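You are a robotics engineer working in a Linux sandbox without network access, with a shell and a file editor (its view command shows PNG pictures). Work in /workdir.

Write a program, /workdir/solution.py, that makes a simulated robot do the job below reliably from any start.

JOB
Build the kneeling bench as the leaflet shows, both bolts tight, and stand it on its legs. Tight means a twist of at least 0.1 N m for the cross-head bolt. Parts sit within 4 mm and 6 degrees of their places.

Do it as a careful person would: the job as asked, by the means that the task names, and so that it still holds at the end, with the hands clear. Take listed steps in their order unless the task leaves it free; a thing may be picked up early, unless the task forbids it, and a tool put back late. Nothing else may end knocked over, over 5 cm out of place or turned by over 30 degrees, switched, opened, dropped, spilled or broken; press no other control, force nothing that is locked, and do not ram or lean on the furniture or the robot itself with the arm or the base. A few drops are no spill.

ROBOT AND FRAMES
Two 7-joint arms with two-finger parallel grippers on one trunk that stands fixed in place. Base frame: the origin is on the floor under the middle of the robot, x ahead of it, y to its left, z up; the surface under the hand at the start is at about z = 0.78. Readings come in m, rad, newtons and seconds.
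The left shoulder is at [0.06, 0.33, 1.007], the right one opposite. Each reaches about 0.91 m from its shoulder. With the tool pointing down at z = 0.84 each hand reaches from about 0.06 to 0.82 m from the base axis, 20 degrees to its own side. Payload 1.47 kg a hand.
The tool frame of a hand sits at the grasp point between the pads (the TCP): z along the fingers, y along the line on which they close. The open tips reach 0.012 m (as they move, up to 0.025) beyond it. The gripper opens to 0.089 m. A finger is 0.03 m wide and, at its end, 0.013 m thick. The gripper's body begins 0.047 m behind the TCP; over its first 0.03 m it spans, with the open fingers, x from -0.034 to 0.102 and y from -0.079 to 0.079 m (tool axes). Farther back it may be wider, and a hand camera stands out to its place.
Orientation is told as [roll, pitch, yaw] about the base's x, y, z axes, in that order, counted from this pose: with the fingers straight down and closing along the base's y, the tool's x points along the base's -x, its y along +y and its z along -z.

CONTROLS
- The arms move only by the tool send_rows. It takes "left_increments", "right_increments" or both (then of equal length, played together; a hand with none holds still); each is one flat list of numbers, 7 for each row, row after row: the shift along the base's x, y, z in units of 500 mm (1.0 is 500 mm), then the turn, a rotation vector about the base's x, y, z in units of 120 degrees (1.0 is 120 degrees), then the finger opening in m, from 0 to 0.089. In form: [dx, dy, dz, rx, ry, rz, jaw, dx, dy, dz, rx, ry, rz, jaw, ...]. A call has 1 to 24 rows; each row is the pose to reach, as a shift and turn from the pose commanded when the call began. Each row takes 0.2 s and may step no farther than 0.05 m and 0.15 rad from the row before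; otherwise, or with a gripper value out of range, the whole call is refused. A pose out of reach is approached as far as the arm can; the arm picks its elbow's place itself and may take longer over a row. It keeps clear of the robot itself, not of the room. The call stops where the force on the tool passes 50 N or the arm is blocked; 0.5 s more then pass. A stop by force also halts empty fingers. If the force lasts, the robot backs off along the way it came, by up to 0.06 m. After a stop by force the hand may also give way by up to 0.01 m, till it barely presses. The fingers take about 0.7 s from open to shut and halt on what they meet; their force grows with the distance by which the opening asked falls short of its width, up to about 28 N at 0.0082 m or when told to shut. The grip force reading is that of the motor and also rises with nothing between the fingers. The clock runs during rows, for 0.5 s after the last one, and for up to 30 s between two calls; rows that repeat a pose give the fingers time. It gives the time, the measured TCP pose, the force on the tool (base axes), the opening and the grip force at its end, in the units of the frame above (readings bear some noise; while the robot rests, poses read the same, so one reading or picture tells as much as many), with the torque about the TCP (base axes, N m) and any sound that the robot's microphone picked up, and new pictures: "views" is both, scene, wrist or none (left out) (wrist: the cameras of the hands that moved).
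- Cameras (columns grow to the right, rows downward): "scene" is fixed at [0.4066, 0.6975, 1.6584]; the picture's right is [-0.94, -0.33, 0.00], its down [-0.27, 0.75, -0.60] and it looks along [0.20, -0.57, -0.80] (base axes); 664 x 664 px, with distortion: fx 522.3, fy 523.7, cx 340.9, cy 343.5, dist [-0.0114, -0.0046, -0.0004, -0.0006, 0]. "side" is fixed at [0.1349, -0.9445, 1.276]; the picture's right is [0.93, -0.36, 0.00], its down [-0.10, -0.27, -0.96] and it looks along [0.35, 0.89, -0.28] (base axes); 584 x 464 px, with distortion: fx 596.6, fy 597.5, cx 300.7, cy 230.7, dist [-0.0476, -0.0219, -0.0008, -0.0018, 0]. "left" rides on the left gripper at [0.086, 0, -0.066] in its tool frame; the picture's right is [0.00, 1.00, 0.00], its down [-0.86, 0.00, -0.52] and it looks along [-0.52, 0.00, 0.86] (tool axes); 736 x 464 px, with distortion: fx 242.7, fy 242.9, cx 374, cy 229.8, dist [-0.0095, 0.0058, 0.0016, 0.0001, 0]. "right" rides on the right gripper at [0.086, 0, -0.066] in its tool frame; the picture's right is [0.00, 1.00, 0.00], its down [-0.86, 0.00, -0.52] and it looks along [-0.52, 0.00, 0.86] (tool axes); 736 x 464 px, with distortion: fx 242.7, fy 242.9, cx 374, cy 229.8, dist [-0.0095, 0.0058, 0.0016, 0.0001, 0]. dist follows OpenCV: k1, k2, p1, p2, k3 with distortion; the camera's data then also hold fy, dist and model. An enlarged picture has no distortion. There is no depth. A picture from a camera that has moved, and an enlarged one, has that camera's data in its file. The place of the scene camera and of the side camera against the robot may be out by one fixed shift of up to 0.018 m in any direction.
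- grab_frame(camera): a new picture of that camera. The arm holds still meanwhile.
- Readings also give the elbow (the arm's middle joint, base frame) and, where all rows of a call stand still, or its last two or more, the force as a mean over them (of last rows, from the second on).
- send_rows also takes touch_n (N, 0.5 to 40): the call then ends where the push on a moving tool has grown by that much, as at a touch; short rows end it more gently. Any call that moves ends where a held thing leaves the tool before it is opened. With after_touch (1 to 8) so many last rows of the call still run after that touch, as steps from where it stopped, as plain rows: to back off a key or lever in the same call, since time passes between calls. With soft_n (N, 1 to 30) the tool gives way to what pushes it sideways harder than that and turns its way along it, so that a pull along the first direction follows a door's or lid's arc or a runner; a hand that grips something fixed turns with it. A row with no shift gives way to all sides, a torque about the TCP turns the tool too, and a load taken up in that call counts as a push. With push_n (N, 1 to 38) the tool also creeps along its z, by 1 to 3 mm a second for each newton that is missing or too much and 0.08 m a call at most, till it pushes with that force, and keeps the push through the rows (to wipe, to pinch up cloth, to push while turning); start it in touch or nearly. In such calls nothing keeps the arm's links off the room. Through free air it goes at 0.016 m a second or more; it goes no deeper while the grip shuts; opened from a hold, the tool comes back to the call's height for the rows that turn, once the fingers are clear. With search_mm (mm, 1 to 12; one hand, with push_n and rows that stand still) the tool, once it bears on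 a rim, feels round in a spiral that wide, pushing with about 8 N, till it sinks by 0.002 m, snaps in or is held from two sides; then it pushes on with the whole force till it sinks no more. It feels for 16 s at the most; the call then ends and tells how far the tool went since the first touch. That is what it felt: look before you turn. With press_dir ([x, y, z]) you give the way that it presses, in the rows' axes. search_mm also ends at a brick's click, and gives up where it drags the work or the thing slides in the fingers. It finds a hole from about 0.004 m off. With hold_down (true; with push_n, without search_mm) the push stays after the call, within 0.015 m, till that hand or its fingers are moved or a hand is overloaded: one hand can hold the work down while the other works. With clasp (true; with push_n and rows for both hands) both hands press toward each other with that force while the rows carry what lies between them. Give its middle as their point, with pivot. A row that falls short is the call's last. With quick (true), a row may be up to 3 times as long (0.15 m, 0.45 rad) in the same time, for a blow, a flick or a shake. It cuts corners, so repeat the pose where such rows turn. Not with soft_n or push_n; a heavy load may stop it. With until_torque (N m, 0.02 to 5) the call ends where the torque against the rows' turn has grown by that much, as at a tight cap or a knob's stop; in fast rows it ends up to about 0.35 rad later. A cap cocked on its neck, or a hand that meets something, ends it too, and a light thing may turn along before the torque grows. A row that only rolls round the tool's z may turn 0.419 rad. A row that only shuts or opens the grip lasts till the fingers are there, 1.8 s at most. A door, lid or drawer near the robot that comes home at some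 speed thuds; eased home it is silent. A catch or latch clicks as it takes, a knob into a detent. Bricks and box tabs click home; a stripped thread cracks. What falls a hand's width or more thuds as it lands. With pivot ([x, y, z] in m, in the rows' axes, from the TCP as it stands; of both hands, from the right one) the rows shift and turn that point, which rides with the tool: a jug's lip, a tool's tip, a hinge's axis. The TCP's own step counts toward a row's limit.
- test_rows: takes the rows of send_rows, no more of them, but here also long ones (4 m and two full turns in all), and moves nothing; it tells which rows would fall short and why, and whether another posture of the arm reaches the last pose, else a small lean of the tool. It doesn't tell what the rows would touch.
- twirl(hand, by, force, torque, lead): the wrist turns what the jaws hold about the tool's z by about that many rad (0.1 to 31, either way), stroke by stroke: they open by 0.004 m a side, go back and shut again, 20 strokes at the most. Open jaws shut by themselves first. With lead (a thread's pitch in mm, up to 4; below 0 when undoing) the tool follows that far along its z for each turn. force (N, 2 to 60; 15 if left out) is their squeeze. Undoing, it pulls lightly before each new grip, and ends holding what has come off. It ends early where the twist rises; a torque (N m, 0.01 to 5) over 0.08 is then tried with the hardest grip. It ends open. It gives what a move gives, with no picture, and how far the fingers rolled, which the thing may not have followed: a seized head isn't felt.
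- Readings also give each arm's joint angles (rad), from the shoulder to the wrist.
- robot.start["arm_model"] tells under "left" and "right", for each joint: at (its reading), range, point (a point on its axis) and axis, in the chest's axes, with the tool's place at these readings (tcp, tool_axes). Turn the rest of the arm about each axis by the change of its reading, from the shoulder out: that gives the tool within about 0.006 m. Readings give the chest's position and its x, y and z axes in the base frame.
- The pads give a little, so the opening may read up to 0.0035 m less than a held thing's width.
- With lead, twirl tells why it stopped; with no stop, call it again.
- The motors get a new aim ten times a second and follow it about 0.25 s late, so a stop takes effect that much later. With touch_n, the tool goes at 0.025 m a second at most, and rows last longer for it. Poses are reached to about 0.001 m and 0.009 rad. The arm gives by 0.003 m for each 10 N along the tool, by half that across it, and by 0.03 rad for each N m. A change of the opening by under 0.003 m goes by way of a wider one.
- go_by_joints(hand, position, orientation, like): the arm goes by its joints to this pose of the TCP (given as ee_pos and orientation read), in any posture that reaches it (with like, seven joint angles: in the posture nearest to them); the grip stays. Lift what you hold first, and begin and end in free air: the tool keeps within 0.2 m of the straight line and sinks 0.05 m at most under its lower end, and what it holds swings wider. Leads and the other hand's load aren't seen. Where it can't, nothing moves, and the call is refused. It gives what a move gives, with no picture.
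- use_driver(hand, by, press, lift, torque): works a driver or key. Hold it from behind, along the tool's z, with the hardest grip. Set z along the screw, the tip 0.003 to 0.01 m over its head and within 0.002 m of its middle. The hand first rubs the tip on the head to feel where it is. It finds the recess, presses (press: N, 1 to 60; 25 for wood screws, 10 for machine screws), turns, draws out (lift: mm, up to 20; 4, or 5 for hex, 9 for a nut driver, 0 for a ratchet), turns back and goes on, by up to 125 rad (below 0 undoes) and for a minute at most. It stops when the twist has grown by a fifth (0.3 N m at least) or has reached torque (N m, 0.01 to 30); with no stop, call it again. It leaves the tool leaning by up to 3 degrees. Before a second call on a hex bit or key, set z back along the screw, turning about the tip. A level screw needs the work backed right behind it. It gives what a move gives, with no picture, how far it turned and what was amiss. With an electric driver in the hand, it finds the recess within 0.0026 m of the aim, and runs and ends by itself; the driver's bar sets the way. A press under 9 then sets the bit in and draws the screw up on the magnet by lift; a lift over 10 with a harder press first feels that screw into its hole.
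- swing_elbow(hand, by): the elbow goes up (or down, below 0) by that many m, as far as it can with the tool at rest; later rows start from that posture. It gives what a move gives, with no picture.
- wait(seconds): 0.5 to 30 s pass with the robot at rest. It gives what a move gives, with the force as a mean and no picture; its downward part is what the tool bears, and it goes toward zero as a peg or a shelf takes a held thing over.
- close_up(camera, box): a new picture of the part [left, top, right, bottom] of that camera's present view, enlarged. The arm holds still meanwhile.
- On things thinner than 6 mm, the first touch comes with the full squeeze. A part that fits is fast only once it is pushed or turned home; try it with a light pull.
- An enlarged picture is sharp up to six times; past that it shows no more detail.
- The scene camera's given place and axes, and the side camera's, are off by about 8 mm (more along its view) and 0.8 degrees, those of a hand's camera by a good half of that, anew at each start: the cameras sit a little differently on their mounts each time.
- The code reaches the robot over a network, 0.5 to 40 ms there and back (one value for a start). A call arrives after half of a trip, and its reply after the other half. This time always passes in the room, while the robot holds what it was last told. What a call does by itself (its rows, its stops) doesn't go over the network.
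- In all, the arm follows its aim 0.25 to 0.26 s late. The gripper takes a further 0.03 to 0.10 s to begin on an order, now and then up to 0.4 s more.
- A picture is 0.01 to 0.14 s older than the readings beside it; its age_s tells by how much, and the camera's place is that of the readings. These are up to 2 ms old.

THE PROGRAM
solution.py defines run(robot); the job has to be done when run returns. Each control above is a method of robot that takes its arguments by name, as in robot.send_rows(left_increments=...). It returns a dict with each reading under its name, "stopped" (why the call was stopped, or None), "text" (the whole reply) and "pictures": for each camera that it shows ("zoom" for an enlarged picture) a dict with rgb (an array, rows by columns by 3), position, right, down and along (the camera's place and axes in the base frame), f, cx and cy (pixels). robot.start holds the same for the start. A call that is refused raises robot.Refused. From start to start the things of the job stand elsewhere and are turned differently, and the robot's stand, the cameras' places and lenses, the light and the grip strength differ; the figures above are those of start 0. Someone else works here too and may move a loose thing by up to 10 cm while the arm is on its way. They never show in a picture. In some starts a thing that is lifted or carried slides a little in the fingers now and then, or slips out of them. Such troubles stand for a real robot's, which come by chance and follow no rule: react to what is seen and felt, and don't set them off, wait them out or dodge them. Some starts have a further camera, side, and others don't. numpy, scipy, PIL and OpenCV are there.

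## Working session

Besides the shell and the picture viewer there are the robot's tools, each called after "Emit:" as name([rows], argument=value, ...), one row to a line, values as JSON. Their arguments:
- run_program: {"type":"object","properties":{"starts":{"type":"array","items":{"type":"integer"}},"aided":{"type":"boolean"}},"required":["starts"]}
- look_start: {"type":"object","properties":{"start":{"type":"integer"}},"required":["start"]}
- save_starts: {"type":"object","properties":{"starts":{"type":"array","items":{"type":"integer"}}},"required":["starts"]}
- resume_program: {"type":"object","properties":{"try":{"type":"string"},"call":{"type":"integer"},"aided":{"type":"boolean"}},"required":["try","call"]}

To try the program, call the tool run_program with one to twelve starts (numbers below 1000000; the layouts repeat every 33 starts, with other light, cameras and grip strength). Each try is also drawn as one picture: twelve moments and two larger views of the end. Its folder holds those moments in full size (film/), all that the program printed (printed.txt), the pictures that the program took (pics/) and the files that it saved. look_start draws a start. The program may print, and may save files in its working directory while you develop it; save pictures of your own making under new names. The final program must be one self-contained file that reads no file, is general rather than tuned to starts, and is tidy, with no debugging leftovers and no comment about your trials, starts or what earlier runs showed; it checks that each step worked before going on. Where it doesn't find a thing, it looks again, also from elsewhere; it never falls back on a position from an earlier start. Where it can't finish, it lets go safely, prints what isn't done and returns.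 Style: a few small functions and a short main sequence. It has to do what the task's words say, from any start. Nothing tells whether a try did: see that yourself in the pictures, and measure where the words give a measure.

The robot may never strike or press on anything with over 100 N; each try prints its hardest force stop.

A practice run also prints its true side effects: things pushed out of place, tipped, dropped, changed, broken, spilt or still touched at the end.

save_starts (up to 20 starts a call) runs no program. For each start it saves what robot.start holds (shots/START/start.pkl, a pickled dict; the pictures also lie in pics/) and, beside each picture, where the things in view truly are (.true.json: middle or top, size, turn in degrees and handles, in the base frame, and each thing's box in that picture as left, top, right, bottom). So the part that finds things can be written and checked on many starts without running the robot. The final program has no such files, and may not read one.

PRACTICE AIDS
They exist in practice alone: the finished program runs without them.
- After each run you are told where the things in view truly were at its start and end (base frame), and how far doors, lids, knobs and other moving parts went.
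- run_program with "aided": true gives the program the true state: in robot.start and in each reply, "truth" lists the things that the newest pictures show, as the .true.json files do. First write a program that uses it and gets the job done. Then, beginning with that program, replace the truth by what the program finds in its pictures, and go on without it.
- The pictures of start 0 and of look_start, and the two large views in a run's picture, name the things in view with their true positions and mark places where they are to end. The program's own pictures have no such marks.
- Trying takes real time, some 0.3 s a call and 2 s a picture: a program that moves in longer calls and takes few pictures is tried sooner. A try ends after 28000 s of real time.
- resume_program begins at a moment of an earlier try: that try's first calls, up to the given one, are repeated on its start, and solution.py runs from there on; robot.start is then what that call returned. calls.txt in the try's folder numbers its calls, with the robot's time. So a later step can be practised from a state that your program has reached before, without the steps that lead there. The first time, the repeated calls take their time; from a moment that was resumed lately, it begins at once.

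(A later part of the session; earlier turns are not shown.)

```bash
cd /workdir && ls && wc -l src/*.py && cat solution.py && cat build.sh
```

```text
__pycache__
build.sh
core.py
exp_tight.py
fake.py
hooks.py
lay.py
mont.py
old
pics
recs.py
runs
shots
solution.py
spy.py
src
start0
stubs.py
sub.py
t_a.py
t_conf.py
t_d2.py
t_drv.py
t_h2.py
t_hd.py
t_hd2.py
t_head.py
t_held.py
t_leg.py
t_pres.py
t_q.py
t_s3.py
t_seat2.py
t_survey.py
watch.py
x0.npy
  133 src/a_geometry.py
  143 src/b_parts.py
  258 src/c_robot.py
  130 src/d_plan.py
  190 src/e_fit.py
  273 src/f_sight.py
  424 src/g_steps.py
   72 src/h_main.py
 1623 total
import sys; sys.path.insert(0,'/workdir')
import hooks
hooks.use_quick_start(); hooks.with_seating(); hooks.with_twist()
from spy import run
#!/bin/bash
cat /workdir/src/*.py > /workdir/core.py
```

```bash
cd /workdir && cat src/a_geometry.py src/b_parts.py src/c_robot.py
```

```text
"""Builds the kneeling bench (legs, locking bar, two bolts) and stands it on its legs."""
import contextlib
import copy
import functools
import itertools
from collections import namedtuple

import cv2
import numpy as np
from scipy import ndimage
from scipy.optimize import least_squares
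from scipy.spatial import ConvexHull
from scipy.spatial.transform import Rotation

TABLE = 0.78
X, Y, UP = np.eye(3)


class Trouble(Exception):
    """A step did not work out."""


# ---------------------------------------------------------------- geometry (m, rad)

def first(items):
    return items[0]


def turn(vector):
    return Rotation.from_rotvec(vector).as_matrix()


def turn_vector(matrix):
    return Rotation.from_matrix(matrix).as_rotvec()


def length(vectors):
    return np.sqrt(np.square(vectors).sum(-1))


def unit(vectors):
    return vectors / np.maximum(length(vectors), 1e-12)[..., None]


def cross(a, b):
    return a[..., [1, 2, 0]] * b[..., [2, 0, 1]] - a[..., [2, 0, 1]] * b[..., [1, 2, 0]]


def wrap(angle):
    return (angle + np.pi) % (2 * np.pi) - np.pi


def heading(vector):
    return np.arctan2(vector[1], vector[0])


def at_height(point, z):
    return np.array([point[0], point[1], z])


class Pose:
    """A rigid frame; pose @ pose chains frames and pose @ points maps points out of it."""

    def __init__(self, p=(0, 0, 0), R=np.eye(3)):
        self.p, self.R = np.array(p, float), np.array(R, float)

    def __matmul__(self, other):
        if isinstance(other, Pose):
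            return Pose(self @ other.p, self.R @ other.R)
        return np.asarray(other, float) @ self.R.T + self.p

    def __add__(self, shift):
        return Pose(self.p + shift, self.R)

    x = property(lambda self: self.R[:, 0])
    y = property(lambda self: self.R[:, 1])
    z = property(lambda self: self.R[:, 2])
    inv = property(lambda self: Pose(-self.p @ self.R, self.R.T))

    def at_height(self, z):
        return Pose(at_height(self.p, z), self.R)

    def turned(self, vector, pivot):
        R = turn(vector)
        return Pose(pivot + R @ (self.p - pivot), R @ self.R)

    def near(self, other, tolerance):
        return length(self.p - other.p) < tolerance and length(turn_vector(self.R @ other.R.T)) < 6 * tolerance


def flat(point=(0, 0, 0), yaw=0.0):
    return Pose(point, turn(UP * yaw))


def glide(start, goal, speed, spin=0.0, pivot=None):
    """Poses, one a row, from start to goal; spin is the part of the turn made about the vertical."""
    swing = turn_vector(goal.R @ (turn(UP * spin) @ start.R).T)
    arm = np.zeros(3) if pivot is None else start.inv @ pivot
    shift, angle = goal @ arm - start @ arm, abs(spin) + length(swing)
    rows = max((length(shift) + angle * length(arm)) / (0.2 * speed), angle / min(0.13, speed), 1e-3)
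    steps = np.ones(int(np.ceil(rows)))
    if len(steps) > 2:
        steps = np.r_[0.4, steps, 0.4]
    parts = np.cumsum(steps)[:, None] / steps.sum()
    turns = turn(parts * swing) @ turn(parts * UP * spin) @ start.R
    return [Pose(start @ arm + part * shift - R @ arm, R) for part, R in zip(parts, turns)]


def box(*limits):
    """A box as its middle and three half edges, from its limits (or half sizes) along x, y and z."""
    limits = np.array([limit if np.ndim(limit) else (-limit, limit) for limit in limits], float)
    return np.vstack([limits.mean(1), np.diag(np.abs(limits[:, 1] - limits[:, 0]) / 2)])


def placed(boxes, pose):
    boxes = np.reshape(boxes, (-1, 4, 3)) @ pose.R.T
    boxes[:, 0] += pose.p
    return boxes


def gaps(movers, obstacles):
    """For each obstacle box, how far it is at least from the nearest moving box (at most 0.05)."""
    apart = movers[:, None, 0] - obstacles[None, :, 0]
    spans = np.abs(movers[:, 1:]).sum(1)[:, None] + np.abs(obstacles[:, 1:]).sum(1)[None]
    i, j = np.nonzero((np.abs(apart) - spans).max(2) < 0.05)
    edges = np.concatenate([movers[i, 1:], obstacles[j, 1:]], 1)
    across = cross(edges[:, :3, None], edges[:, None, 3:]).reshape(-1, 9, 3)
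    axes = unit(np.concatenate([edges, across + 1e-9 * edges[:, :1]], 1))
    between = np.abs(axes @ apart[i, j, :, None])[..., 0] - np.abs(axes @ edges.transpose(0, 2, 1)).sum(2)
    result = np.full(len(obstacles), 0.05)
    np.minimum.at(result, j, between.max(1))
    return result


# ---------------------------------------------------------------- the things of the job

def edges(corners, rounding, spacing):
    """Points along the edges of a convex body less its rounding, each with its tangent and its faces' normals."""
    corners = np.array(corners, float)
    hull, rows = ConvexHull(corners - rounding * np.sign(corners - corners.mean(0))), []
    for (i, k), j in np.ndenumerate(hull.neighbors):
        normals = hull.equations[[i, j], :3]
        a, b = hull.points[np.delete(hull.simplices[i], k)]
        if i < j and normals[0] @ normals[1] < 0.999:
            count = int(np.ceil(np.sqrt(length(b - a) / spacing)))
            rows += [[a + (b - a) * (n + 0.5) / count, unit(b - a), *normals] for n in range(count)]
    return np.array(rows)


def corners_of(boxes):
    boxes = np.reshape(boxes, (-1, 4, 3))
    return (boxes[:, :1] + np.array(list(itertools.product((-1, 1), repeat=3))) @ boxes[:, 1:]).reshape(-1, 3)


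def rod(*rings, open_top=False):
    """The edges of a round body through rings of some radius and height."""
    angles = np.linspace(0, 2 * np.pi, 16, endpoint=False)
    rows = edges([(r * np.cos(a), r * np.sin(a), z) for a in angles for r, z in rings], 0, 0.001)
    return rows[rows[:, 2:, 2].max(1) < 0.99] if open_top else rows


def rims(hollow, *frames):
    """The edges round a hollow's top, for each frame that has one in its x-y plane: points, tangents and normals."""
    rows = hollow[(hollow[:, 2, 2] > 0.99) != (hollow[:, 3, 2] > 0.99)]
    rows[:, 2:] = UP
    return np.concatenate([placed(rows, frame) for frame in frames])


def pit(half_x, half_y):
    return edges(corners_of(box(half_x, half_y, (-0.01, 0))), 0, 0.001)


# The seat's frame lies on its upturned face, x to the robot's left and y toward the robot.
SEAT_TOP, LEG_FOOT, DRIVER_TIP = TABLE + 0.02, TABLE + 0.014, TABLE + 0.006
SLOT_DEPTH, LEG_FACE = 0.012, 0.009
SLOTS = np.array([[-0.16, 0, -SLOT_DEPTH], [0.16, 0, -SLOT_DEPTH]])
INSERTS = np.array([[-0.085, 0, 0], [0.085, 0, 0]])
BAR_HOLES = INSERTS + UP * 0.009
MORTISE, BAR_RESTS = 0.020, 0.019
BOLT_LOOSE, BOLT_TIGHT = 0.0375, 0.032

# boxes: for keeping clear; turns: like poses about z; lead: the point that enters an opening first;
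# slip: how far it may move in the fingers (across, down, in pitch); rests: the ways it may lie about;
# nests: the poses that it can keep in the bench, in the seat's frame.
Kind = namedtuple("Kind", "name boxes looks turns lead slip rests nests", defaults=(None, 1, (0, 0, 0), None, (), ()))
# tone: weights for the logarithms of red, green and blue that give a high sum on the thing and a low one on the table.
Looks = namedtuple("Looks", "edges rounding tone marks least", defaults=(np.zeros((0, 4, 3)), 0.3))
CHERRY, RED, YELLOW, GREEN, STEEL, DARK = np.float32([(16, -24, 8), (2, -2, 0), (-3, 6, -3), (-4, 4, 0), (-4, 0, 4), (-3, -3, -3)])

SEAT_BOX, BAR_BOX, DRIVER_BOX = box(0.21, 0.08, (-0.02, 0)), box(0.183, 0.018, 0.009), box(0.021, 0.021, (0.111, 0.22))
LEG_CORNERS = [(x, y, z) for x in (-0.009, 0.009) for y, z in ((-0.065, 0), (0.065, 0), (0.065, 0.156), (-0.065, 0.174))]
BAR_CORNERS = corners_of([box(0.171, 0.018, 0.009), box(0.183, 0.015, 0.006)])
SLOT_RIMS = rims(pit(0.0095, 0.0655), *(Pose(at_height(slot, 0)) for slot in SLOTS))
MORTISE_RIMS = rims(pit(0.01, 0.019), *(Pose([side * LEG_FACE, 0, 0.032], turn(side * Y * np.pi / 2)) for side in (-1, 1)))
HOLE_RIMS = rims(rod((0.0033, -0.01), (0.0033, 0)), *map(Pose, BAR_HOLES))
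BOLT_EDGES = np.concatenate([rod((0.0046, 0), (0.0054, -0.001), (0.0054, -0.004)),
                             rod((0.0029, -0.012), (0.0029, -0.0375), (0.0015, -0.039), open_top=True)])
# Places of the bar's middle along the seat: its nose meets the first leg, the first push ends, it meets the second.
FIRST_LEG, THROUGH, SECOND_LEG = -0.352, -0.135, -0.032
ON_SIDE, STANDING = np.radians(95.9), np.radians(172.1)
PROFILE = np.array([(0, y, z) for y, z in ((0.08, 0), (-0.08, 0), (0.08, -0.02), (-0.08, -0.02),
                                           (0.065, 0.144), (-0.065, 0.162))])


def rolled(angle, clear=0.0):
    """The seat's frame with the bench rolled toward the robot by an angle, centred over a place on the table."""
    R = turn(-angle * X)
    outline = PROFILE @ R.T
    return Pose([0, -(outline[:, 1].min() + outline[:, 1].max()) / 2, clear - outline[:, 2].min()], R)


def in_mortise(end, along):
    """The bar's pose on the seat with its middle so far along, coming from one end (-1 or 1)."""
    return flat([-end * along, 0, MORTISE], 0 if end < 0 else np.pi)


def bar_rests(end, along):
    """The bar's pose once it is let go: level in both legs, else with its longer end hanging down."""
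    pose, inside = in_mortise(end, along) + UP * (BAR_RESTS - MORTISE), along - FIRST_LEG - 2 * LEG_FACE
    if along < -0.169:
        return pose.turned(pose.y * -min(0.11, 0.03 / (0.366 - inside)), np.array([end * (0.16 + LEG_FACE), 0, 0.01]))
    return pose.turned(pose.y * 0.01 / inside * (along < SECOND_LEG), np.array([end * (0.16 - LEG_FACE), 0, 0.01]))


def lying(*ways):
    """Poses on the table and on the seat, for each height above them and turn about y."""
    return tuple(Pose(UP * (level + height), turn(Y * angle)) for height, angle in ways for level in (TABLE, SEAT_TOP))


SEAT = Kind("seat", [SEAT_BOX], Looks(edges(corners_of(SEAT_BOX), 0.003, 0.0005), 0.003, CHERRY, SLOT_RIMS),
            2, rests=tuple(rolled(angle) + UP * TABLE for angle in (0, ON_SIDE, STANDING)))
LEG = Kind("leg", [box(0.009, 0.065, (0, 0.174))], Looks(edges(LEG_CORNERS, 0.0015, 0.0003), 0.0015, CHERRY, MORTISE_RIMS),
           1, (0, 0.065, 0), (0.008, 0.03, 0.07), lying((0, 0), (0.009, np.pi / 2), (0.009, -np.pi / 2)),
           [pose for slot in SLOTS for pose in (Pose(slot), Pose(slot + UP * SLOT_DEPTH), *(
               Pose(slot).turned(side * 0.092 * X, slot - side * Y * 0.065) for side in (-1, 1)))])
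BAR = Kind("locking bar", [BAR_BOX], Looks(edges(BAR_CORNERS, 0.001, 0.0005), 0.001, CHERRY, HOLE_RIMS),
           2, (0.183, 0, 0), (0.006, 0.008, 0.15), lying((0.009, 0)),
           [bar_rests(end, along) for end in (-1, 1) for along in np.arange(-0.336, 0.005, 0.012)])
BOLT = Kind("bolt", [box(0.0045, 0.0045, (-0.039, 0))], Looks(BOLT_EDGES, 0, STEEL),
            24, (0, 0, -0.039), (0.0004, 0.005, 0.25), lying((0.039, 0), (0.0056, 1.5)),
            [Pose(insert + UP * height) for insert in INSERTS for height in (BOLT_LOOSE, 0.05, 0.067)])
DRIVER = Kind("electric driver", [DRIVER_BOX], Looks(edges(corners_of(DRIVER_BOX), 0.006, 0.0003), 0.0057, RED),
              4, (0, 0, 0), (0.001, 0.02, 0.1), lying((0.021, np.pi / 2)))
BIT = Kind("bit", [box(0.013, 0.013, (0.086, 0.11)), box(0.004, 0.004, (0, 0.086))],
           Looks(rod((0.0008, 0), (0.0025, 0.004), (0.0025, 0.018), open_top=True), 0, DARK))
HAND_DRIVER = Kind("hand driver", [box(0.016, 0.016, (0, 0.19))], Looks(rod((0.014, 0.12), (0.014, 0.186)), 0, YELLOW), 24)
TOOL_BLOCK = Kind("tool block", [box(0.095, 0.035, (0, 0.07))])
HOLDER = Kind("leg holder", [box(0.095, 0.08, (0, 0.03))])
MAT = Kind("mat", [box(0.305, 0.09, (0, 0.125))],
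           Looks(edges(corners_of(box(0.305, 0.085, (0.03, 0.05))), 0, 0.002), 0, GREEN, least=0.15), 2)
TABLE_TOP = Kind("table", [box(1.5, 1.5, (-0.1, 0))])


class Part:
    """A thing on the table, or one that rides on a carrier: a hand or the seat."""

    def __init__(self, kind, pose):
        self.kind, self.lost = kind, False
        self.put(pose)

    def put(self, pose, carrier=None):
        self.carrier, self.local = carrier, carrier.pose.inv @ pose if carrier else pose

    pose = property(lambda self: self.carrier.pose @ self.local if self.carrier else self.local)
    boxes = property(lambda self: placed(self.kind.boxes, self.pose))
    middle = property(lambda self: self.boxes[0, 0])
    size = property(lambda self: length(self.kind.boxes[0][1:]).max())
    fitted = property(lambda self: isinstance(self.carrier, Part))

    def goes_with(self, thing):
        return thing is self or thing is self.carrier or (isinstance(self.carrier, Part) and self.carrier.goes_with(thing))

    def alike(self, pose):
        """The poses in which the part looks and fits the same as in this one."""
        return [pose @ flat(yaw=2 * np.pi * k / self.kind.turns) for k in range(self.kind.turns)]


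# ---------------------------------------------------------------- the robot
# Tool axes: z along the fingers, y along their closing, x toward the hand's camera.

DOWNWARD = np.diag([-1.0, 1.0, -1.0])
MOUNT = np.array([0.0864, 0.0, -0.0661])
SHOULDERS = {"left": np.array([0.06, 0.33, 1.007]), "right": np.array([0.06, -0.33, 1.007])}
UPPER_ARM, FOREARM, WRIST_LENGTH, WRIST_OFFSET = 0.298, 0.351, 0.247, 0.076
TRUNK = np.array([box((-0.1, 0.17), (side * 0.22, side * 0.44), (0.7, 1.35)) for side in (-1, 1)])
OPEN, FINGERTIP, FINGER_HALF = 0.089, 0.0245, 0.016


def tool_down(point, yaw, lean=0.0):
    """Fingers down with the camera toward yaw; lean tips the fingers toward the camera's side."""
    return Pose(point, turn(UP * (yaw + np.pi)) @ DOWNWARD @ turn(Y * lean))


def tool_yaw(pose):
    """The camera's side of the tool, once the tool is swung straight down."""
    swing = unit(cross(pose.z, -UP)) * np.arccos(np.clip(-pose.z[2], -1, 1))
    return heading(turn(swing) @ pose.x)


def way_up(tool):
    """The direction nearest to straight up in which fingers slide along what lies between them."""
    return unit(UP - tool.y[2] * tool.y)


@functools.lru_cache
def gripper_boxes(jaw):
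    boxes = [box(0.036, 0.054, (-0.155, -0.0505)), box((-0.062, -0.035), 0.019, (-0.125, -0.083)),
             box((0.035, 0.113), 0.02, (-0.135, -0.066)), box(0.046, 0.046, (-0.3, -0.155))]
    for thick, along in ((0.013, (-0.015, FINGERTIP)), (0.026, (-0.035, -0.015)), (0.038, (-0.09, -0.033))):
        boxes += [box(FINGER_HALF, (side * jaw / 2, side * (jaw / 2 + thick)), along) for side in (-1, 1)]
    return np.array(boxes)


class View:
    """A picture and its camera."""

    def __init__(self, picture, shift=np.zeros(3), fix=np.zeros(6), in_front=np.zeros((0, 4, 3))):
        self.rgb, self.in_front = picture["rgb"], in_front
        axes = np.array([picture["right"], picture["down"], picture["along"]]).T
        self.mounted = Pose(picture["position"] - shift, Rotation.from_matrix(axes).as_matrix())
        self.f = np.array([picture["f"], picture.get("fy", picture["f"])])
        self.centre = np.array([picture["cx"], picture["cy"]])
        self.dist = picture.get("dist", np.zeros(5))
        self.size = np.array(self.rgb.shape[1::-1])
        self.adjust(fix)

    def adjust(self, fix):
        self.camera = self.mounted @ Pose(fix[:3], turn(fix[3:]))

    def pixels(self, points):
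        local = (np.asarray(points) - self.camera.p) @ self.camera.R
        n = np.clip(local[..., :2] / np.maximum(local[..., 2:], 1e-6), -2.5, 2.5)
        k1, k2, p1, p2, k3 = self.dist
        a, b = n[..., 0], n[..., 1]
        r2 = np.minimum(a * a + b * b, 4.0)
        skew = np.stack([2 * p1 * a * b + p2 * (r2 + 2 * a * a), p1 * (r2 + 2 * b * b) + 2 * p2 * a * b], -1)
        return (n * (1 + r2 * (k1 + r2 * (k2 + r2 * k3)))[..., None] + skew) * self.f + self.centre

    def colours(self):
        return np.log(cv2.GaussianBlur(self.rgb.astype(np.float32), (0, 0), 0.7) + 6)

    def table_tone(self, tone):
        """A tone's value on the table, which is the least red of the woods in the picture."""
        colours = self.colours[::4, ::4].reshape(-1, 3)
        steps = -np.diff(colours)
        wood = colours[np.all((steps > 0.15) & (steps < 0.9), axis=1)] if steps.max() > 0.15 else colours
        return np.median(wood[wood @ CHERRY <= np.median(wood @ CHERRY)] @ tone)

    def shows(self, points, blockers):
        """Which points lie in the picture, hidden neither by the gripper nor by other boxes."""
        boxes, pixels = np.concatenate([self.in_front, blockers]), self.pixels(points)
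        axes = boxes[:, 1:] / np.square(boxes[:, 1:]).sum(2, keepdims=True)
        start = np.einsum("bij,bj->bi", axes, self.camera.p - boxes[:, 0])
        step = np.tensordot(points - self.camera.p, axes, (-1, 2)) + 1e-12
        enter, leave = ((-np.sign(step) - start) / step).max(-1), ((np.sign(step) - start) / step).min(-1)
        hidden = ((enter < leave) & (enter < 0.995) & (enter > 0.02)).any(-1)
        return ~hidden & np.all((pixels >= 3) & (pixels < self.size - 4), axis=-1)

    def sample(self, image, points, outside=np.nan):
        """The image's values at a two-dimensional array of points in the room."""
        grid = self.pixels(points).astype(np.float32)
        return cv2.remap(image, grid[..., 0], grid[..., 1], cv2.INTER_LINEAR,
                         borderMode=cv2.BORDER_CONSTANT, borderValue=(outside,) * 3)


class Hand:
    """One arm with its gripper and camera."""

    def __init__(self, rig, side):
        self.rig, self.side, self.shoulder = rig, side, SHOULDERS[side]
        self.sign = 1 if side == "left" else -1
        self.jaw = self.wide = min(self.opening, OPEN)
        self.fix, self.shifts = np.zeros(6), []
        self.lens = View(rig.reading["pictures"][side])
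        self.mount = Pose(MOUNT, self.pose.R.T @ self.lens.camera.R)

    def read(self, name):
        return np.array(self.rig.reading[f"{self.side}_{name}"])

    opening = property(lambda self: float(self.read("opening")))
    other = property(lambda self: next(hand for hand in self.rig.hands if hand is not self))
    held = property(lambda self: next((part for part in self.rig.parts if part.carrier is self), None))

    @property
    def pose(self):
        return Pose(self.read("ee_pos"), Rotation.from_euler("xyz", self.read("orientation")).as_matrix() @ DOWNWARD)

    @property
    def rest(self):
        """A pose beside the work, and no farther out than need be."""
        out = np.clip(0.6 + self.sign * self.rig.front.p[1], 0.42, 0.55)
        return tool_down([0.3, self.sign * out, 1.15], self.sign * 1.0)

    def wrist(self, pose):
        """The wrist joint's place, counted from the shoulder."""
        arm = pose.p - WRIST_LENGTH * pose.z - self.shoulder
        return arm - WRIST_OFFSET * unit(arm - (arm @ pose.z) * pose.z)

    def roll(self, pose):
        """About the last joint's angle at a pose: 0 with the camera on the far side."""
        return wrap(tool_yaw(pose) - heading(self.wrist(pose)))

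    def spare_reach(self, pose):
        """How far the wrist is from the nearer of its outer and inner limits."""
        distance = length(self.wrist(pose))
        return min(UPPER_ARM + FOREARM - distance, distance - 0.14)

    def drawn_in(self, pose, spare=0.02):
        """The pose, brought level toward the shoulder until it is in reach."""
        while length(self.wrist(pose)) > UPPER_ARM + FOREARM - spare and length(self.wrist(pose)[:2]) > 0.1:
            pose = pose + -0.005 * unit(at_height(self.wrist(pose), 0))
        return pose

    def boxes(self, pose, jaw):
        """The room that the gripper and the forearm take up, with the elbow only half raised."""
        wrist = self.wrist(pose)
        along = (UPPER_ARM ** 2 - FOREARM ** 2 + wrist @ wrist) / (2 * length(wrist))
        elbow = along * unit(wrist) + UP * 0.5 * np.sqrt(max(UPPER_ARM ** 2 - along ** 2, 0))
        half, side = (wrist - elbow) / 2, unit(cross(wrist - elbow, UP + 1e-6))
        forearm = [self.shoulder + elbow + half, half, 0.045 * side, 0.045 * cross(unit(half), side)]
        return np.concatenate([placed(gripper_boxes(jaw), pose), [forearm]])

    def obstacles(self, without):
        """All things but those that go with this hand or a part, and the other arm if a load keeps it in place."""
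        arm = [self.other.boxes(self.other.pose, self.other.opening)] if self.other.held not in (None, without) else []
        return np.concatenate([self.rig.boxes(without), *arm])

    def spin_to(self, goal):
        """The turn about the vertical to a goal that stays within the last joint's range."""
        joint = self.sign * self.read("joint angles")[6]
        roll = joint + wrap(self.roll(self.pose) - joint)
        return self.roll(goal) - roll + wrap(heading(self.wrist(goal)) - heading(self.wrist(self.pose)))

    def rows(self, poses):
        now = self.pose
        return {f"{self.side}_increments": [
            float(value) for pose in poses for value in
            (*(pose.p - now.p) / 0.5, *turn_vector(pose.R @ now.R.T) / np.radians(120), self.jaw)]}

    def follow(self, poses, **options):
        """Play the poses; true if a touch ended them. Any other stop is trouble."""
        while poses:
            lead_in = glide(self.pose, poses[0], 0.245)[:-1]
            poses, count = lead_in + poses, 1
            while count < min(24, len(poses)) and length(turn_vector(poses[count].R @ self.pose.R.T)) < 2.9:
                count += 1
            reply = self.rig.call("send_rows", **self.rows(poses[:count]), **options)
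            stopped = reply["stopped"]
            if stopped and "touch_n" in options and "as much as was asked" in stopped:
                return True
            if "out of reach" in reply["text"]:
                count = max((k + 1 for k in range(len(lead_in), count) if self.pose.near(poses[k], 0.008)), default=0)
            if stopped or not count:
                raise Trouble(f"the {self.side} arm stopped: {stopped or 'out of reach'}")
            poses = poses[count:]
        return False

    def move(self, goal, speed=0.1, pivot=None, **options):
        return self.follow(glide(self.pose, goal, speed, pivot=pivot), **options)

    def shift(self, offset, speed=0.1, **options):
        return self.move(self.pose + offset, speed, **options)

    def settle(self, goal, point=None):
        """Go to a nearby pose, then shift until the tool, or a point that goes with it, is where it should be."""
        arm = np.zeros(3) if point is None else goal.inv @ point
        if not self.pose.near(goal, 0.0012):
            self.move(goal, 0.06)
        error = goal @ arm - self.pose @ arm
        if np.abs(error).max() > 0.0006:
            self.shift(0.9 * error)

    def raise_elbow(self):
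        line, elbow = unit(self.wrist(self.pose)), self.read("elbow") - self.shoulder
        aside = elbow - (elbow @ line) * line
        highest = length(aside) * length(line[:2])
        if aside[2] < 0.85 * highest - 0.01:
            self.rig.call("swing_elbow", hand=self.side, by=float(0.97 * highest - aside[2]))

    def grip(self, jaw):
        self.jaw = jaw
        self.follow([self.pose])

    def look(self, points=None, margin=0.0):
        """A picture from this hand, enlarged round the points if there are any."""
        if points is None:
            picture = self.rig.robot.grab_frame(camera=self.side)["pictures"][self.side]
        else:
            self.lens.camera, size = self.pose @ self.mount, self.lens.size
            pixels = self.lens.pixels(np.atleast_2d(points))
            pad = margin * self.lens.f[0] / length(np.atleast_2d(points) - self.lens.camera.p)[:, None]
            low, high = (pixels - pad).min(0), (pixels + pad).max(0)
            half = np.clip(((high - low) / size).max(), 1 / 6, 0.98) * size / 2
            middle = np.clip((low + high) / 2, half, size - half)
            corners = [int(value) for value in (*(middle - half), *(middle + half))]
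            picture = self.rig.robot.close_up(camera=self.side, box=corners)["pictures"]["zoom"]
        self.shifts.append(picture["position"] - self.pose @ MOUNT)
        return View(picture, np.median(self.shifts[-15:], axis=0), self.fix, self.boxes(self.pose, self.opening))


class Rig:
    """The robot with its latest readings, and the things that it knows of."""

    def __init__(self, robot):
        self.robot, self.reading = robot, robot.start
        self.hands = [Hand(self, side) for side in SHOULDERS]
        self.parts = [Part(TABLE_TOP, flat(UP * TABLE))]
        self.front, self.driver_home, self.tight = flat([0.42, 0, SEAT_TOP], np.pi / 2), None, []

    seat = property(lambda self: self.one(SEAT))

    def call(self, name, **arguments):
        self.reading = getattr(self.robot, name)(**arguments)
        return self.reading

    def all(self, kind):
        return [part for part in self.parts if part.kind is kind]

    def one(self, kind):
        return self.all(kind)[0]

    def fitted(self, kind):
        return [part for part in self.all(kind) if part.fitted]

    def boxes(self, without=None):
        """The boxes of all things but those that go with a hand or part."""
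        return np.concatenate([part.boxes for part in self.parts if not (without and part.goes_with(without))])

    def riders(self, carrier):
        """The boxes of all that goes with a hand or part, in its own frame."""
        boxes = [part.boxes for part in self.parts if part.goes_with(carrier)]
        return placed(np.concatenate(boxes or [np.zeros((0, 4, 3))]), carrier.pose.inv)
```

```bash
cd /workdir && cat src/d_plan.py src/e_fit.py
```

```text
# ---------------------------------------------------------------- choosing grips and ways

TRAVEL, CARRY = 1.05, TABLE + 0.04
Grip = namedtuple("Grip", "pose cost width jaw")
Plan = namedtuple("Plan", "cost hand grip ways")


def pinch(point, yaw, lean, width, jaw, aside=0.0, frame=Pose()):
    """A grip whose lowest fingertip corner is level with a point that lies aside in the pads."""
    tool = tool_down((0, 0, 0), yaw, lean)
    rise = FINGER_HALF * abs(np.sin(lean)) + aside * np.sin(lean)
    return Grip(frame @ (tool + (point + UP * rise - tool @ [aside, 0, FINGERTIP])), 8 * lean ** 2, width, jaw)


def strain(hand, poses, jaw, obstacles):
    """How awkward some poses are for a hand; infinite if one is out of reach or touches something."""
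    reach = np.array([hand.spare_reach(pose) for pose in poses])
    roll = np.abs([hand.roll(pose) for pose in poses])
    if reach.min() < 0.005 or roll.max() > 2.7:
        return np.inf
    free = gaps(np.concatenate([hand.boxes(pose, jaw) for pose in poses]), obstacles)
    if free.min() < 0.0015:
        return np.inf
    return (0.02 / reach.min()) ** 2 + (roll.max() / 2.3) ** 4 + np.sum((0.008 / free) ** 2)


def best_ways(hand, part, grip, stations, budget=np.inf):
    """One way (a list of the part's poses) from each station, such that a grip suits them all; after their cost."""
    others, chains = hand.obstacles(part), [(0.0, [], None)]
    for station in stations:
        longer = []
        for way in station:
            poses = [pose @ grip.pose for pose in way]
            own = strain(hand, poses, grip.jaw, others)
            yaw = hand.roll(poses[0]) + heading(hand.wrist(poses[0]))
            longer.append(min(((cost + own + (0.1 * (yaw - last) ** 2 if ways else 0), ways + [way], yaw)
                               for cost, ways, last in chains), key=first))
        chains = [chain for chain in longer if chain[0] < budget]
        if not chains:
            return np.inf, None
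    return min(chains, key=first)[:2]


def choose(rig, part, grips, rise, *stations, source=None):
    """The hand and grip that serve best to take a part and then at all stations, each of which offers several ways."""
    hands, starts = rig.hands, upright_ways(part, source or part.pose, rise)
    if part.carrier and not source:
        starts = starts[:1]
        if not part.fitted:
            hands, starts = [part.carrier], [[part.pose]]
            grips = [Grip(part.local.inv, 0, part.carrier.opening, part.carrier.wide)]
    best = Plan(np.inf, None, None, None)
    for grip, hand in itertools.product(sorted(grips, key=lambda grip: grip.cost), hands):
        if grip.cost < best.cost:
            extra, ways = best_ways(hand, part, grip, (starts, *stations), best.cost - grip.cost)
            if ways:
                best = Plan(grip.cost + extra, hand, grip, ways)
    return best


def upright_ways(part, pose, rise):
    return [[alike, alike + UP * rise / 2, alike + UP * rise] for alike in part.alike(pose)]


def crowding(rig, part, pose):
    """How close a part would come to other things in a pose; infinite if it would touch them."""
    free = gaps(placed(part.kind.boxes, pose), rig.boxes(part))
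    return np.sum((0.01 / free) ** 2) if free.min() > 0.005 else np.inf


def detours():
    """Ways round things, cheapest first: extra height, a midpoint's shift, the turn's share on reaching and leaving it."""
    sides = [np.zeros(3)] + [far * flat(yaw=k * np.pi / 4).x for far in (0.08, 0.16, 0.26, 0.36) for k in range(8)]
    shares = {(0.5, 0.5): 0, (0, 0): 0.03, (1, 1): 0.03, (0, 1): 0.08}
    options = itertools.product((0, 0.015, 0.035, 0.06, 0.1, 0.14, 0.175, 0.23), sides, shares)
    return sorted(options, key=lambda option: 2.5 * option[0] + length(option[1]) + shares[option[2]])


def route(hand, goal):
    """Poses that take a hand to a goal, in reach and clear of all things, with its load over the table."""
    rig, start = hand.rig, hand.pose
    load, obstacles = rig.riders(hand), hand.obstacles(hand)

    def room(pose):
        carried = placed(load, pose)
        free = gaps(np.concatenate([hand.boxes(pose, hand.jaw), carried]), obstacles)
        if not len(load):
            return free
        return np.r_[free, gaps(carried, TRUNK), 0.07 - (rig.front.inv @ carried[0, 0])[1]]

    if len(load):
        hanging = placed(load, start)
        floor = CARRY + start.p[2] - (hanging[:, 0, 2] - np.abs(hanging[:, 1:, 2]).sum(1)).min()
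    else:
        floor = TRAVEL if length((goal.p - start.p)[:2]) > 0.12 else max(start.p[2], goal.p[2])
    at_ends = np.minimum(room(start), room(goal)) - 0.002
    spin, speed = hand.spin_to(goal), 0.12 if len(load) else 0.22
    swing = turn_vector(goal.R @ (turn(UP * spin) @ start.R).T)
    for margin, (rise, side, shares) in itertools.product((0.018, 0.008), detours()):
        over, onto = (hand.drawn_in(end.at_height(max(end.p[2], floor + rise)), 0.004) for end in (start, goal))
        middle = [hand.drawn_in(Pose((over.p + onto.p) / 2 + side, turn(share * swing) @ turn(UP * share * spin) @ start.R))
                  for share in shares]
        stops, spins = [start, over, *middle, onto, goal], spin * np.diff([0, 0, *shares, 1, 1])
        poses = [pose for a, b, part in zip(stops, stops[1:], spins) if not a.near(b, 1e-4)
                 for pose in glide(a, b, speed, part)]
        mixed = [pose for k in (3, 1, 5, 0, 2, 4) for pose in poses[k::6]]
        if all(hand.spare_reach(pose) > 0 and np.all(room(pose) >= np.minimum(margin, at_ends)) for pose in mixed):
            return poses
    raise Trouble(f"no free way for the {hand.side} hand")


def fly(hand, goal):
    """Follow a route in stretches with the elbow up, where it is clear of the table and close to the body."""
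    poses = route(hand, goal)
    summit = len(poses) - np.argmax([round(pose.p[2], 3) for pose in poses[::-1]] or [0])
    stops = sorted({*np.linspace(0, summit, summit // 11 + 2).astype(int), len(poses)})
    for start, end in zip(stops, stops[1:]):
        hand.raise_elbow()
        hand.follow(poses[start:end])


def park(hand):
    if not hand.held and not hand.pose.near(hand.rest, 0.03):
        fly(hand, hand.rest)


def travel(hand, goal):
    park(hand.other)
    fly(hand, goal)

# ---------------------------------------------------------------- fitting a thing's outline to pictures

BY_CHANCE, SURE = 0.25, 0.45


def silhouette(view, part, motion, blockers):
    """The visible points of a part's outline and marks once it is moved, with the directions that lead out."""
    looks, pose = part.kind.looks, motion @ part.pose
    points, tangents, *faces = placed(looks.edges, pose).transpose(1, 0, 2)
    rays = unit(points - view.camera.p)
    outward = unit(cross(tangents, rays))
    outward *= np.sign((outward * (faces[0] + faces[1])).sum(1))[:, None]
    keep = (faces[0] * rays).sum(1) * (faces[1] * rays).sum(1) < 0
    points, outward = (points + looks.rounding * outward)[keep], outward[keep]
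    marks, tangents, normals, _ = placed(looks.marks, pose).transpose(1, 0, 2)
    rays = unit(marks - view.camera.p)
    keep = (normals * rays).sum(1) < -0.2
    points, outward = np.r_[points, marks[keep]], np.r_[outward, unit(cross(tangents, rays))[keep]]
    keep = view.shows(points, blockers)
    return points[keep], outward[keep]


def edge_profiles(view, points, outward, reach, tone):
    """How much each place on lines across the outline looks like an edge (of a tone, if given); with the steps."""
    steps = np.maximum(reach / 44, 0.6 * length(points - view.camera.p) / view.f[0])
    lines = points[:, None] + (steps[:, None] * np.arange(-48, 49))[..., None] * outward[:, None]
    colours = np.exp(view.sample(view.colours, lines))
    drop = np.nan_to_num(ndimage.correlate1d(colours, [0.2, 0.4, 0.4, 0, -0.4, -0.4, -0.2], axis=1)
                         / ndimage.correlate1d(colours, np.ones(17) / 17, axis=1))
    contrast = length(drop) / 0.2
    if tone is None:
        return contrast / (0.6 + contrast) * np.square(contrast / (ndimage.maximum_filter1d(contrast, 7) + 1e-9)), steps
    return 0.6 * (drop @ tone) / (1 + np.abs(drop @ tone)) + 0.4 * contrast / (1 + contrast), steps


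@functools.lru_cache
def trial_moves(count):
    """Trial weights for so many motions: none, each motion by itself, and a fixed scatter of mixtures."""
    single = (np.linspace(-1, 1, 16)[:, None, None] * np.eye(count)).reshape(-1, count)
    scatter = np.random.default_rng(0).uniform(-1, 1, (400 * count, count))
    return np.concatenate([np.zeros((1, count)), single, scatter, scatter[::3] / 2])


def fit(rig, views, parts, motions, pivot, rounds=9, toned=False):
    """Move parts together until their outlines lie on edges in the pictures; gives motion, match and points seen.

    Each row of motions is the farthest shift and turn (about a pivot) to try in one direction."""
    motion, trials = Pose(), trial_moves(len(motions))
    for scale in 0.62 ** np.arange(rounds):
        score, count = np.zeros(len(trials)), 0
        for view, part in itertools.product(views, parts):
            others = [placed(other.boxes, motion) if other in parts else other.boxes
                      for other in rig.parts[1:] if other is not part]
            points, outward = silhouette(view, part, motion, np.concatenate(others + [np.zeros((0, 4, 3))]))
            if len(points):
                slopes = scale * np.c_[outward, cross(points - motion @ pivot, outward)] @ motions.T
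                tone = part.kind.looks.tone if toned else None
                table, steps = edge_profiles(view, points, outward, np.abs(slopes).sum(1), tone)
                slack = np.median(np.maximum(np.abs(slopes).sum(1) / 7, 0.0004) / steps)
                table = ndimage.gaussian_filter1d(ndimage.maximum_filter1d(table, 1 + 2 * int(slack)), 0.3 + slack / 2)
                places = (trials @ (slopes / steps[:, None]).T + 48 + 97 * np.arange(len(points))).astype(np.float32)
                whole, table = places.astype(int), table.ravel()
                score += (table[whole] + (places - whole) * (table[whole + 1] - table[whole])).sum(1)
                count += len(points)
        best = np.argmax(score - 0.002 * count * scale * length(trials))
        step = scale * trials[best] @ motions
        motion = motion.turned(step[3:], motion @ pivot) + step[:3]
    return motion, score[best] / (count + 10), count


def shifts(*vectors):
    return np.c_[vectors, np.zeros((len(vectors), 3))]


def turns(*vectors):
    return np.c_[np.zeros((len(vectors), 3)), vectors]


def level_motions(reach, spin):
    return np.r_[shifts(X * reach, Y * reach), turns(UP * spin)]


def all_motions(reach, swing):
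    return np.r_[shifts(*np.eye(3) * reach), turns(*np.eye(3) * swing)]


def grid(frame, half, step):
    """Points on a frame's x-y plane, with rows along x."""
    xs, ys = (np.arange(-round(h / step), round(h / step) + 1) * step for h in np.broadcast_to(half, 2))
    return frame.p + xs[:, None, None] * frame.x + ys[None, :, None] * frame.y


def edge_field(views, points, tone, blockers):
    """What the views show on a level grid: the tone, its fall and the contrast's axis (as complex numbers)."""
    field, seen = np.zeros((3, *points.shape[:2]), np.complex64), 1
    for view in views:
        colours = view.sample(view.colours, points)
        shown = view.shows(points[::3, ::3], blockers).repeat(3, 0).repeat(3, 1)
        colours[~shown[:len(points), :points.shape[1]]] = np.nan
        falls = np.gradient(cv2.GaussianBlur(colours, (5, 5), 0.9), axis=(0, 1))
        fall = -3 * np.nan_to_num(falls[0] + 1j * falls[1])
        toned, contrast = fall @ tone, np.square(fall / 0.2).sum(2)
        excess = np.nan_to_num(colours @ tone - view.table_tone(tone))
        field += [np.clip(np.minimum(excess - 0.5, 8 - excess), 0, 1),
                  0.6 * toned / (1 + np.abs(toned)), 0.4 * contrast / (1 + np.abs(contrast))]
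        seen = seen + ~np.isnan(colours[..., 0])
    return field / seen


def top_rim(part):
    """The height of the rim of a part's top face, and as complex numbers its points and their ways outward."""
    points, tangents, *faces = placed(part.kind.looks.edges, part.pose).transpose(1, 0, 2)
    keep = (faces[0][:, 2] > 0.3) != (faces[1][:, 2] > 0.3)
    outward = unit(cross(tangents, UP))
    outward *= np.sign((outward * (faces[0] + faces[1])).sum(1))[:, None]
    places = points + part.kind.looks.rounding * outward - part.middle
    return points[keep, 2].mean(), places[keep] @ [1, 1j, 0], outward[keep] @ [1, 1j, 0]


def guesses(rig, views, part, area, half, count):
    """The likeliest poses for a part, shifted and turned about the vertical within an area."""
    height, rim, outward = top_rim(part)
    step = np.clip(min(np.abs(rim).max() / 6, np.abs(rim).min() / 2), 0.0015, 0.004)
    pad = int(np.abs(rim).max() / step) + 5
    points = grid(area.at_height(height), np.add(half, pad * step), step)
    field = edge_field(views, points, part.kind.looks.tone, rig.boxes(part)[1:])
    field = ndimage.gaussian_filter(np.array([field[0].real, *field[1:].real, *field[1:].imag]), (0, 0.8, 0.8))
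    points, best, best_yaw = points[pad:-pad, pad:-pad], -1.0, 0.0

    def shifted(layers, place):
        i, j = (pad + round(value / step) for value in (place.real, place.imag))
        return layers[..., i:i + points.shape[0], j:j + points.shape[1]]

    for yaw in np.arange(-np.pi / 2, np.pi / 2, 1.5 / (pad - 2)) if np.ptp(np.abs(rim)) > step else [0]:
        spin, score = np.exp(1j * (yaw - heading(area.x))), 0
        for way in np.unique(np.round(outward, 1)):
            ways = np.array([way * spin, (way * spin) ** 2])
            response = np.tensordot(np.float32([*ways.real, *ways.imag]), field[1:], 1)
            score = score + sum(shifted(response, place * spin) for place in rim[np.round(outward, 1) == way])
        inside, outside = (np.mean([shifted(field[0], place * spin) for place in places[::3]], axis=0)
                           for places in (0.6 * rim, rim + 3 * step * outward))
        score *= np.maximum(inside - 0.7 * outside, 0)
        best, best_yaw = np.maximum(best, score), np.where(score > best, yaw, best_yaw)
    peaks = np.argwhere(best == ndimage.maximum_filter(best, 7))
    peaks = sorted(map(tuple, peaks), key=lambda peak: -best[peak])[:count]
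    return [(best[peak] / len(rim), part.pose.turned(UP * best_yaw[peak], part.middle) + at_height(points[peak] - part.middle, 0))
            for peak in peaks]


def with_riders(rig, part):
    return [part] + [other for other in rig.parts if other.carrier is part and other.kind is not BIT]


def refit(rig, views, part, motions, rounds=9, toned=False):
    """Fit a part, with all that rides on it, and leave it there; gives the match."""
    motion, match, _ = fit(rig, views, with_riders(rig, part), motions, part.middle, rounds, toned)
    part.put(motion @ part.pose, part.carrier)
    return match


def likeliest(rig, views, part, starts, pivot=None):
    """Fit a part from several starts (a pose, motions and a handicap) and leave it in the best; gives match and number."""
    fits = []
    for number, (pose, motions, handicap) in enumerate(starts):
        part.put(pose, part.carrier)
        motion, match, count = fit(rig, views, with_riders(rig, part), motions, part.middle if pivot is None else pivot,
                                   toned=part.kind is DRIVER)
        fits.append(((match - handicap - BY_CHANCE) * np.sqrt(count), match, number, motion @ pose))
    _, match, number, pose = max(fits, key=first)
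    part.put(pose, part.carrier)
    return match, number


def search(rig, views, part, rests, area, half):
    """Put a part where the views show it best, resting in one of some ways within an area; true if it is there."""
    found = [(0.0, part.pose)]
    others = np.concatenate([other.boxes for other in rig.parts if other.kind.looks and not other.goes_with(part)]
                            + [np.zeros((0, 4, 3))])
    for rest in rests:
        part.put(rest)
        for score, guess in guesses(rig, views, part, area, half, 5):
            for yaw in (0, np.pi) if part.kind.turns % 2 or abs(rest.z[2]) < 0.5 else (0,):
                part.put(guess.turned(UP * yaw, guess @ part.kind.boxes[0][0]))
                match = refit(rig, views, part, level_motions(0.01, 0.012 / part.size), 5, toned=True)
                if np.all(gaps(part.boxes, others) > -0.006):
                    found.append((match * np.cbrt(score), part.pose))
    part.put(max(found, key=first)[1])
    match = refit(rig, views, part, level_motions(0.005, 0.008 / part.size), toned=True)
    return len(found) > 1 and match > part.kind.looks.least
```

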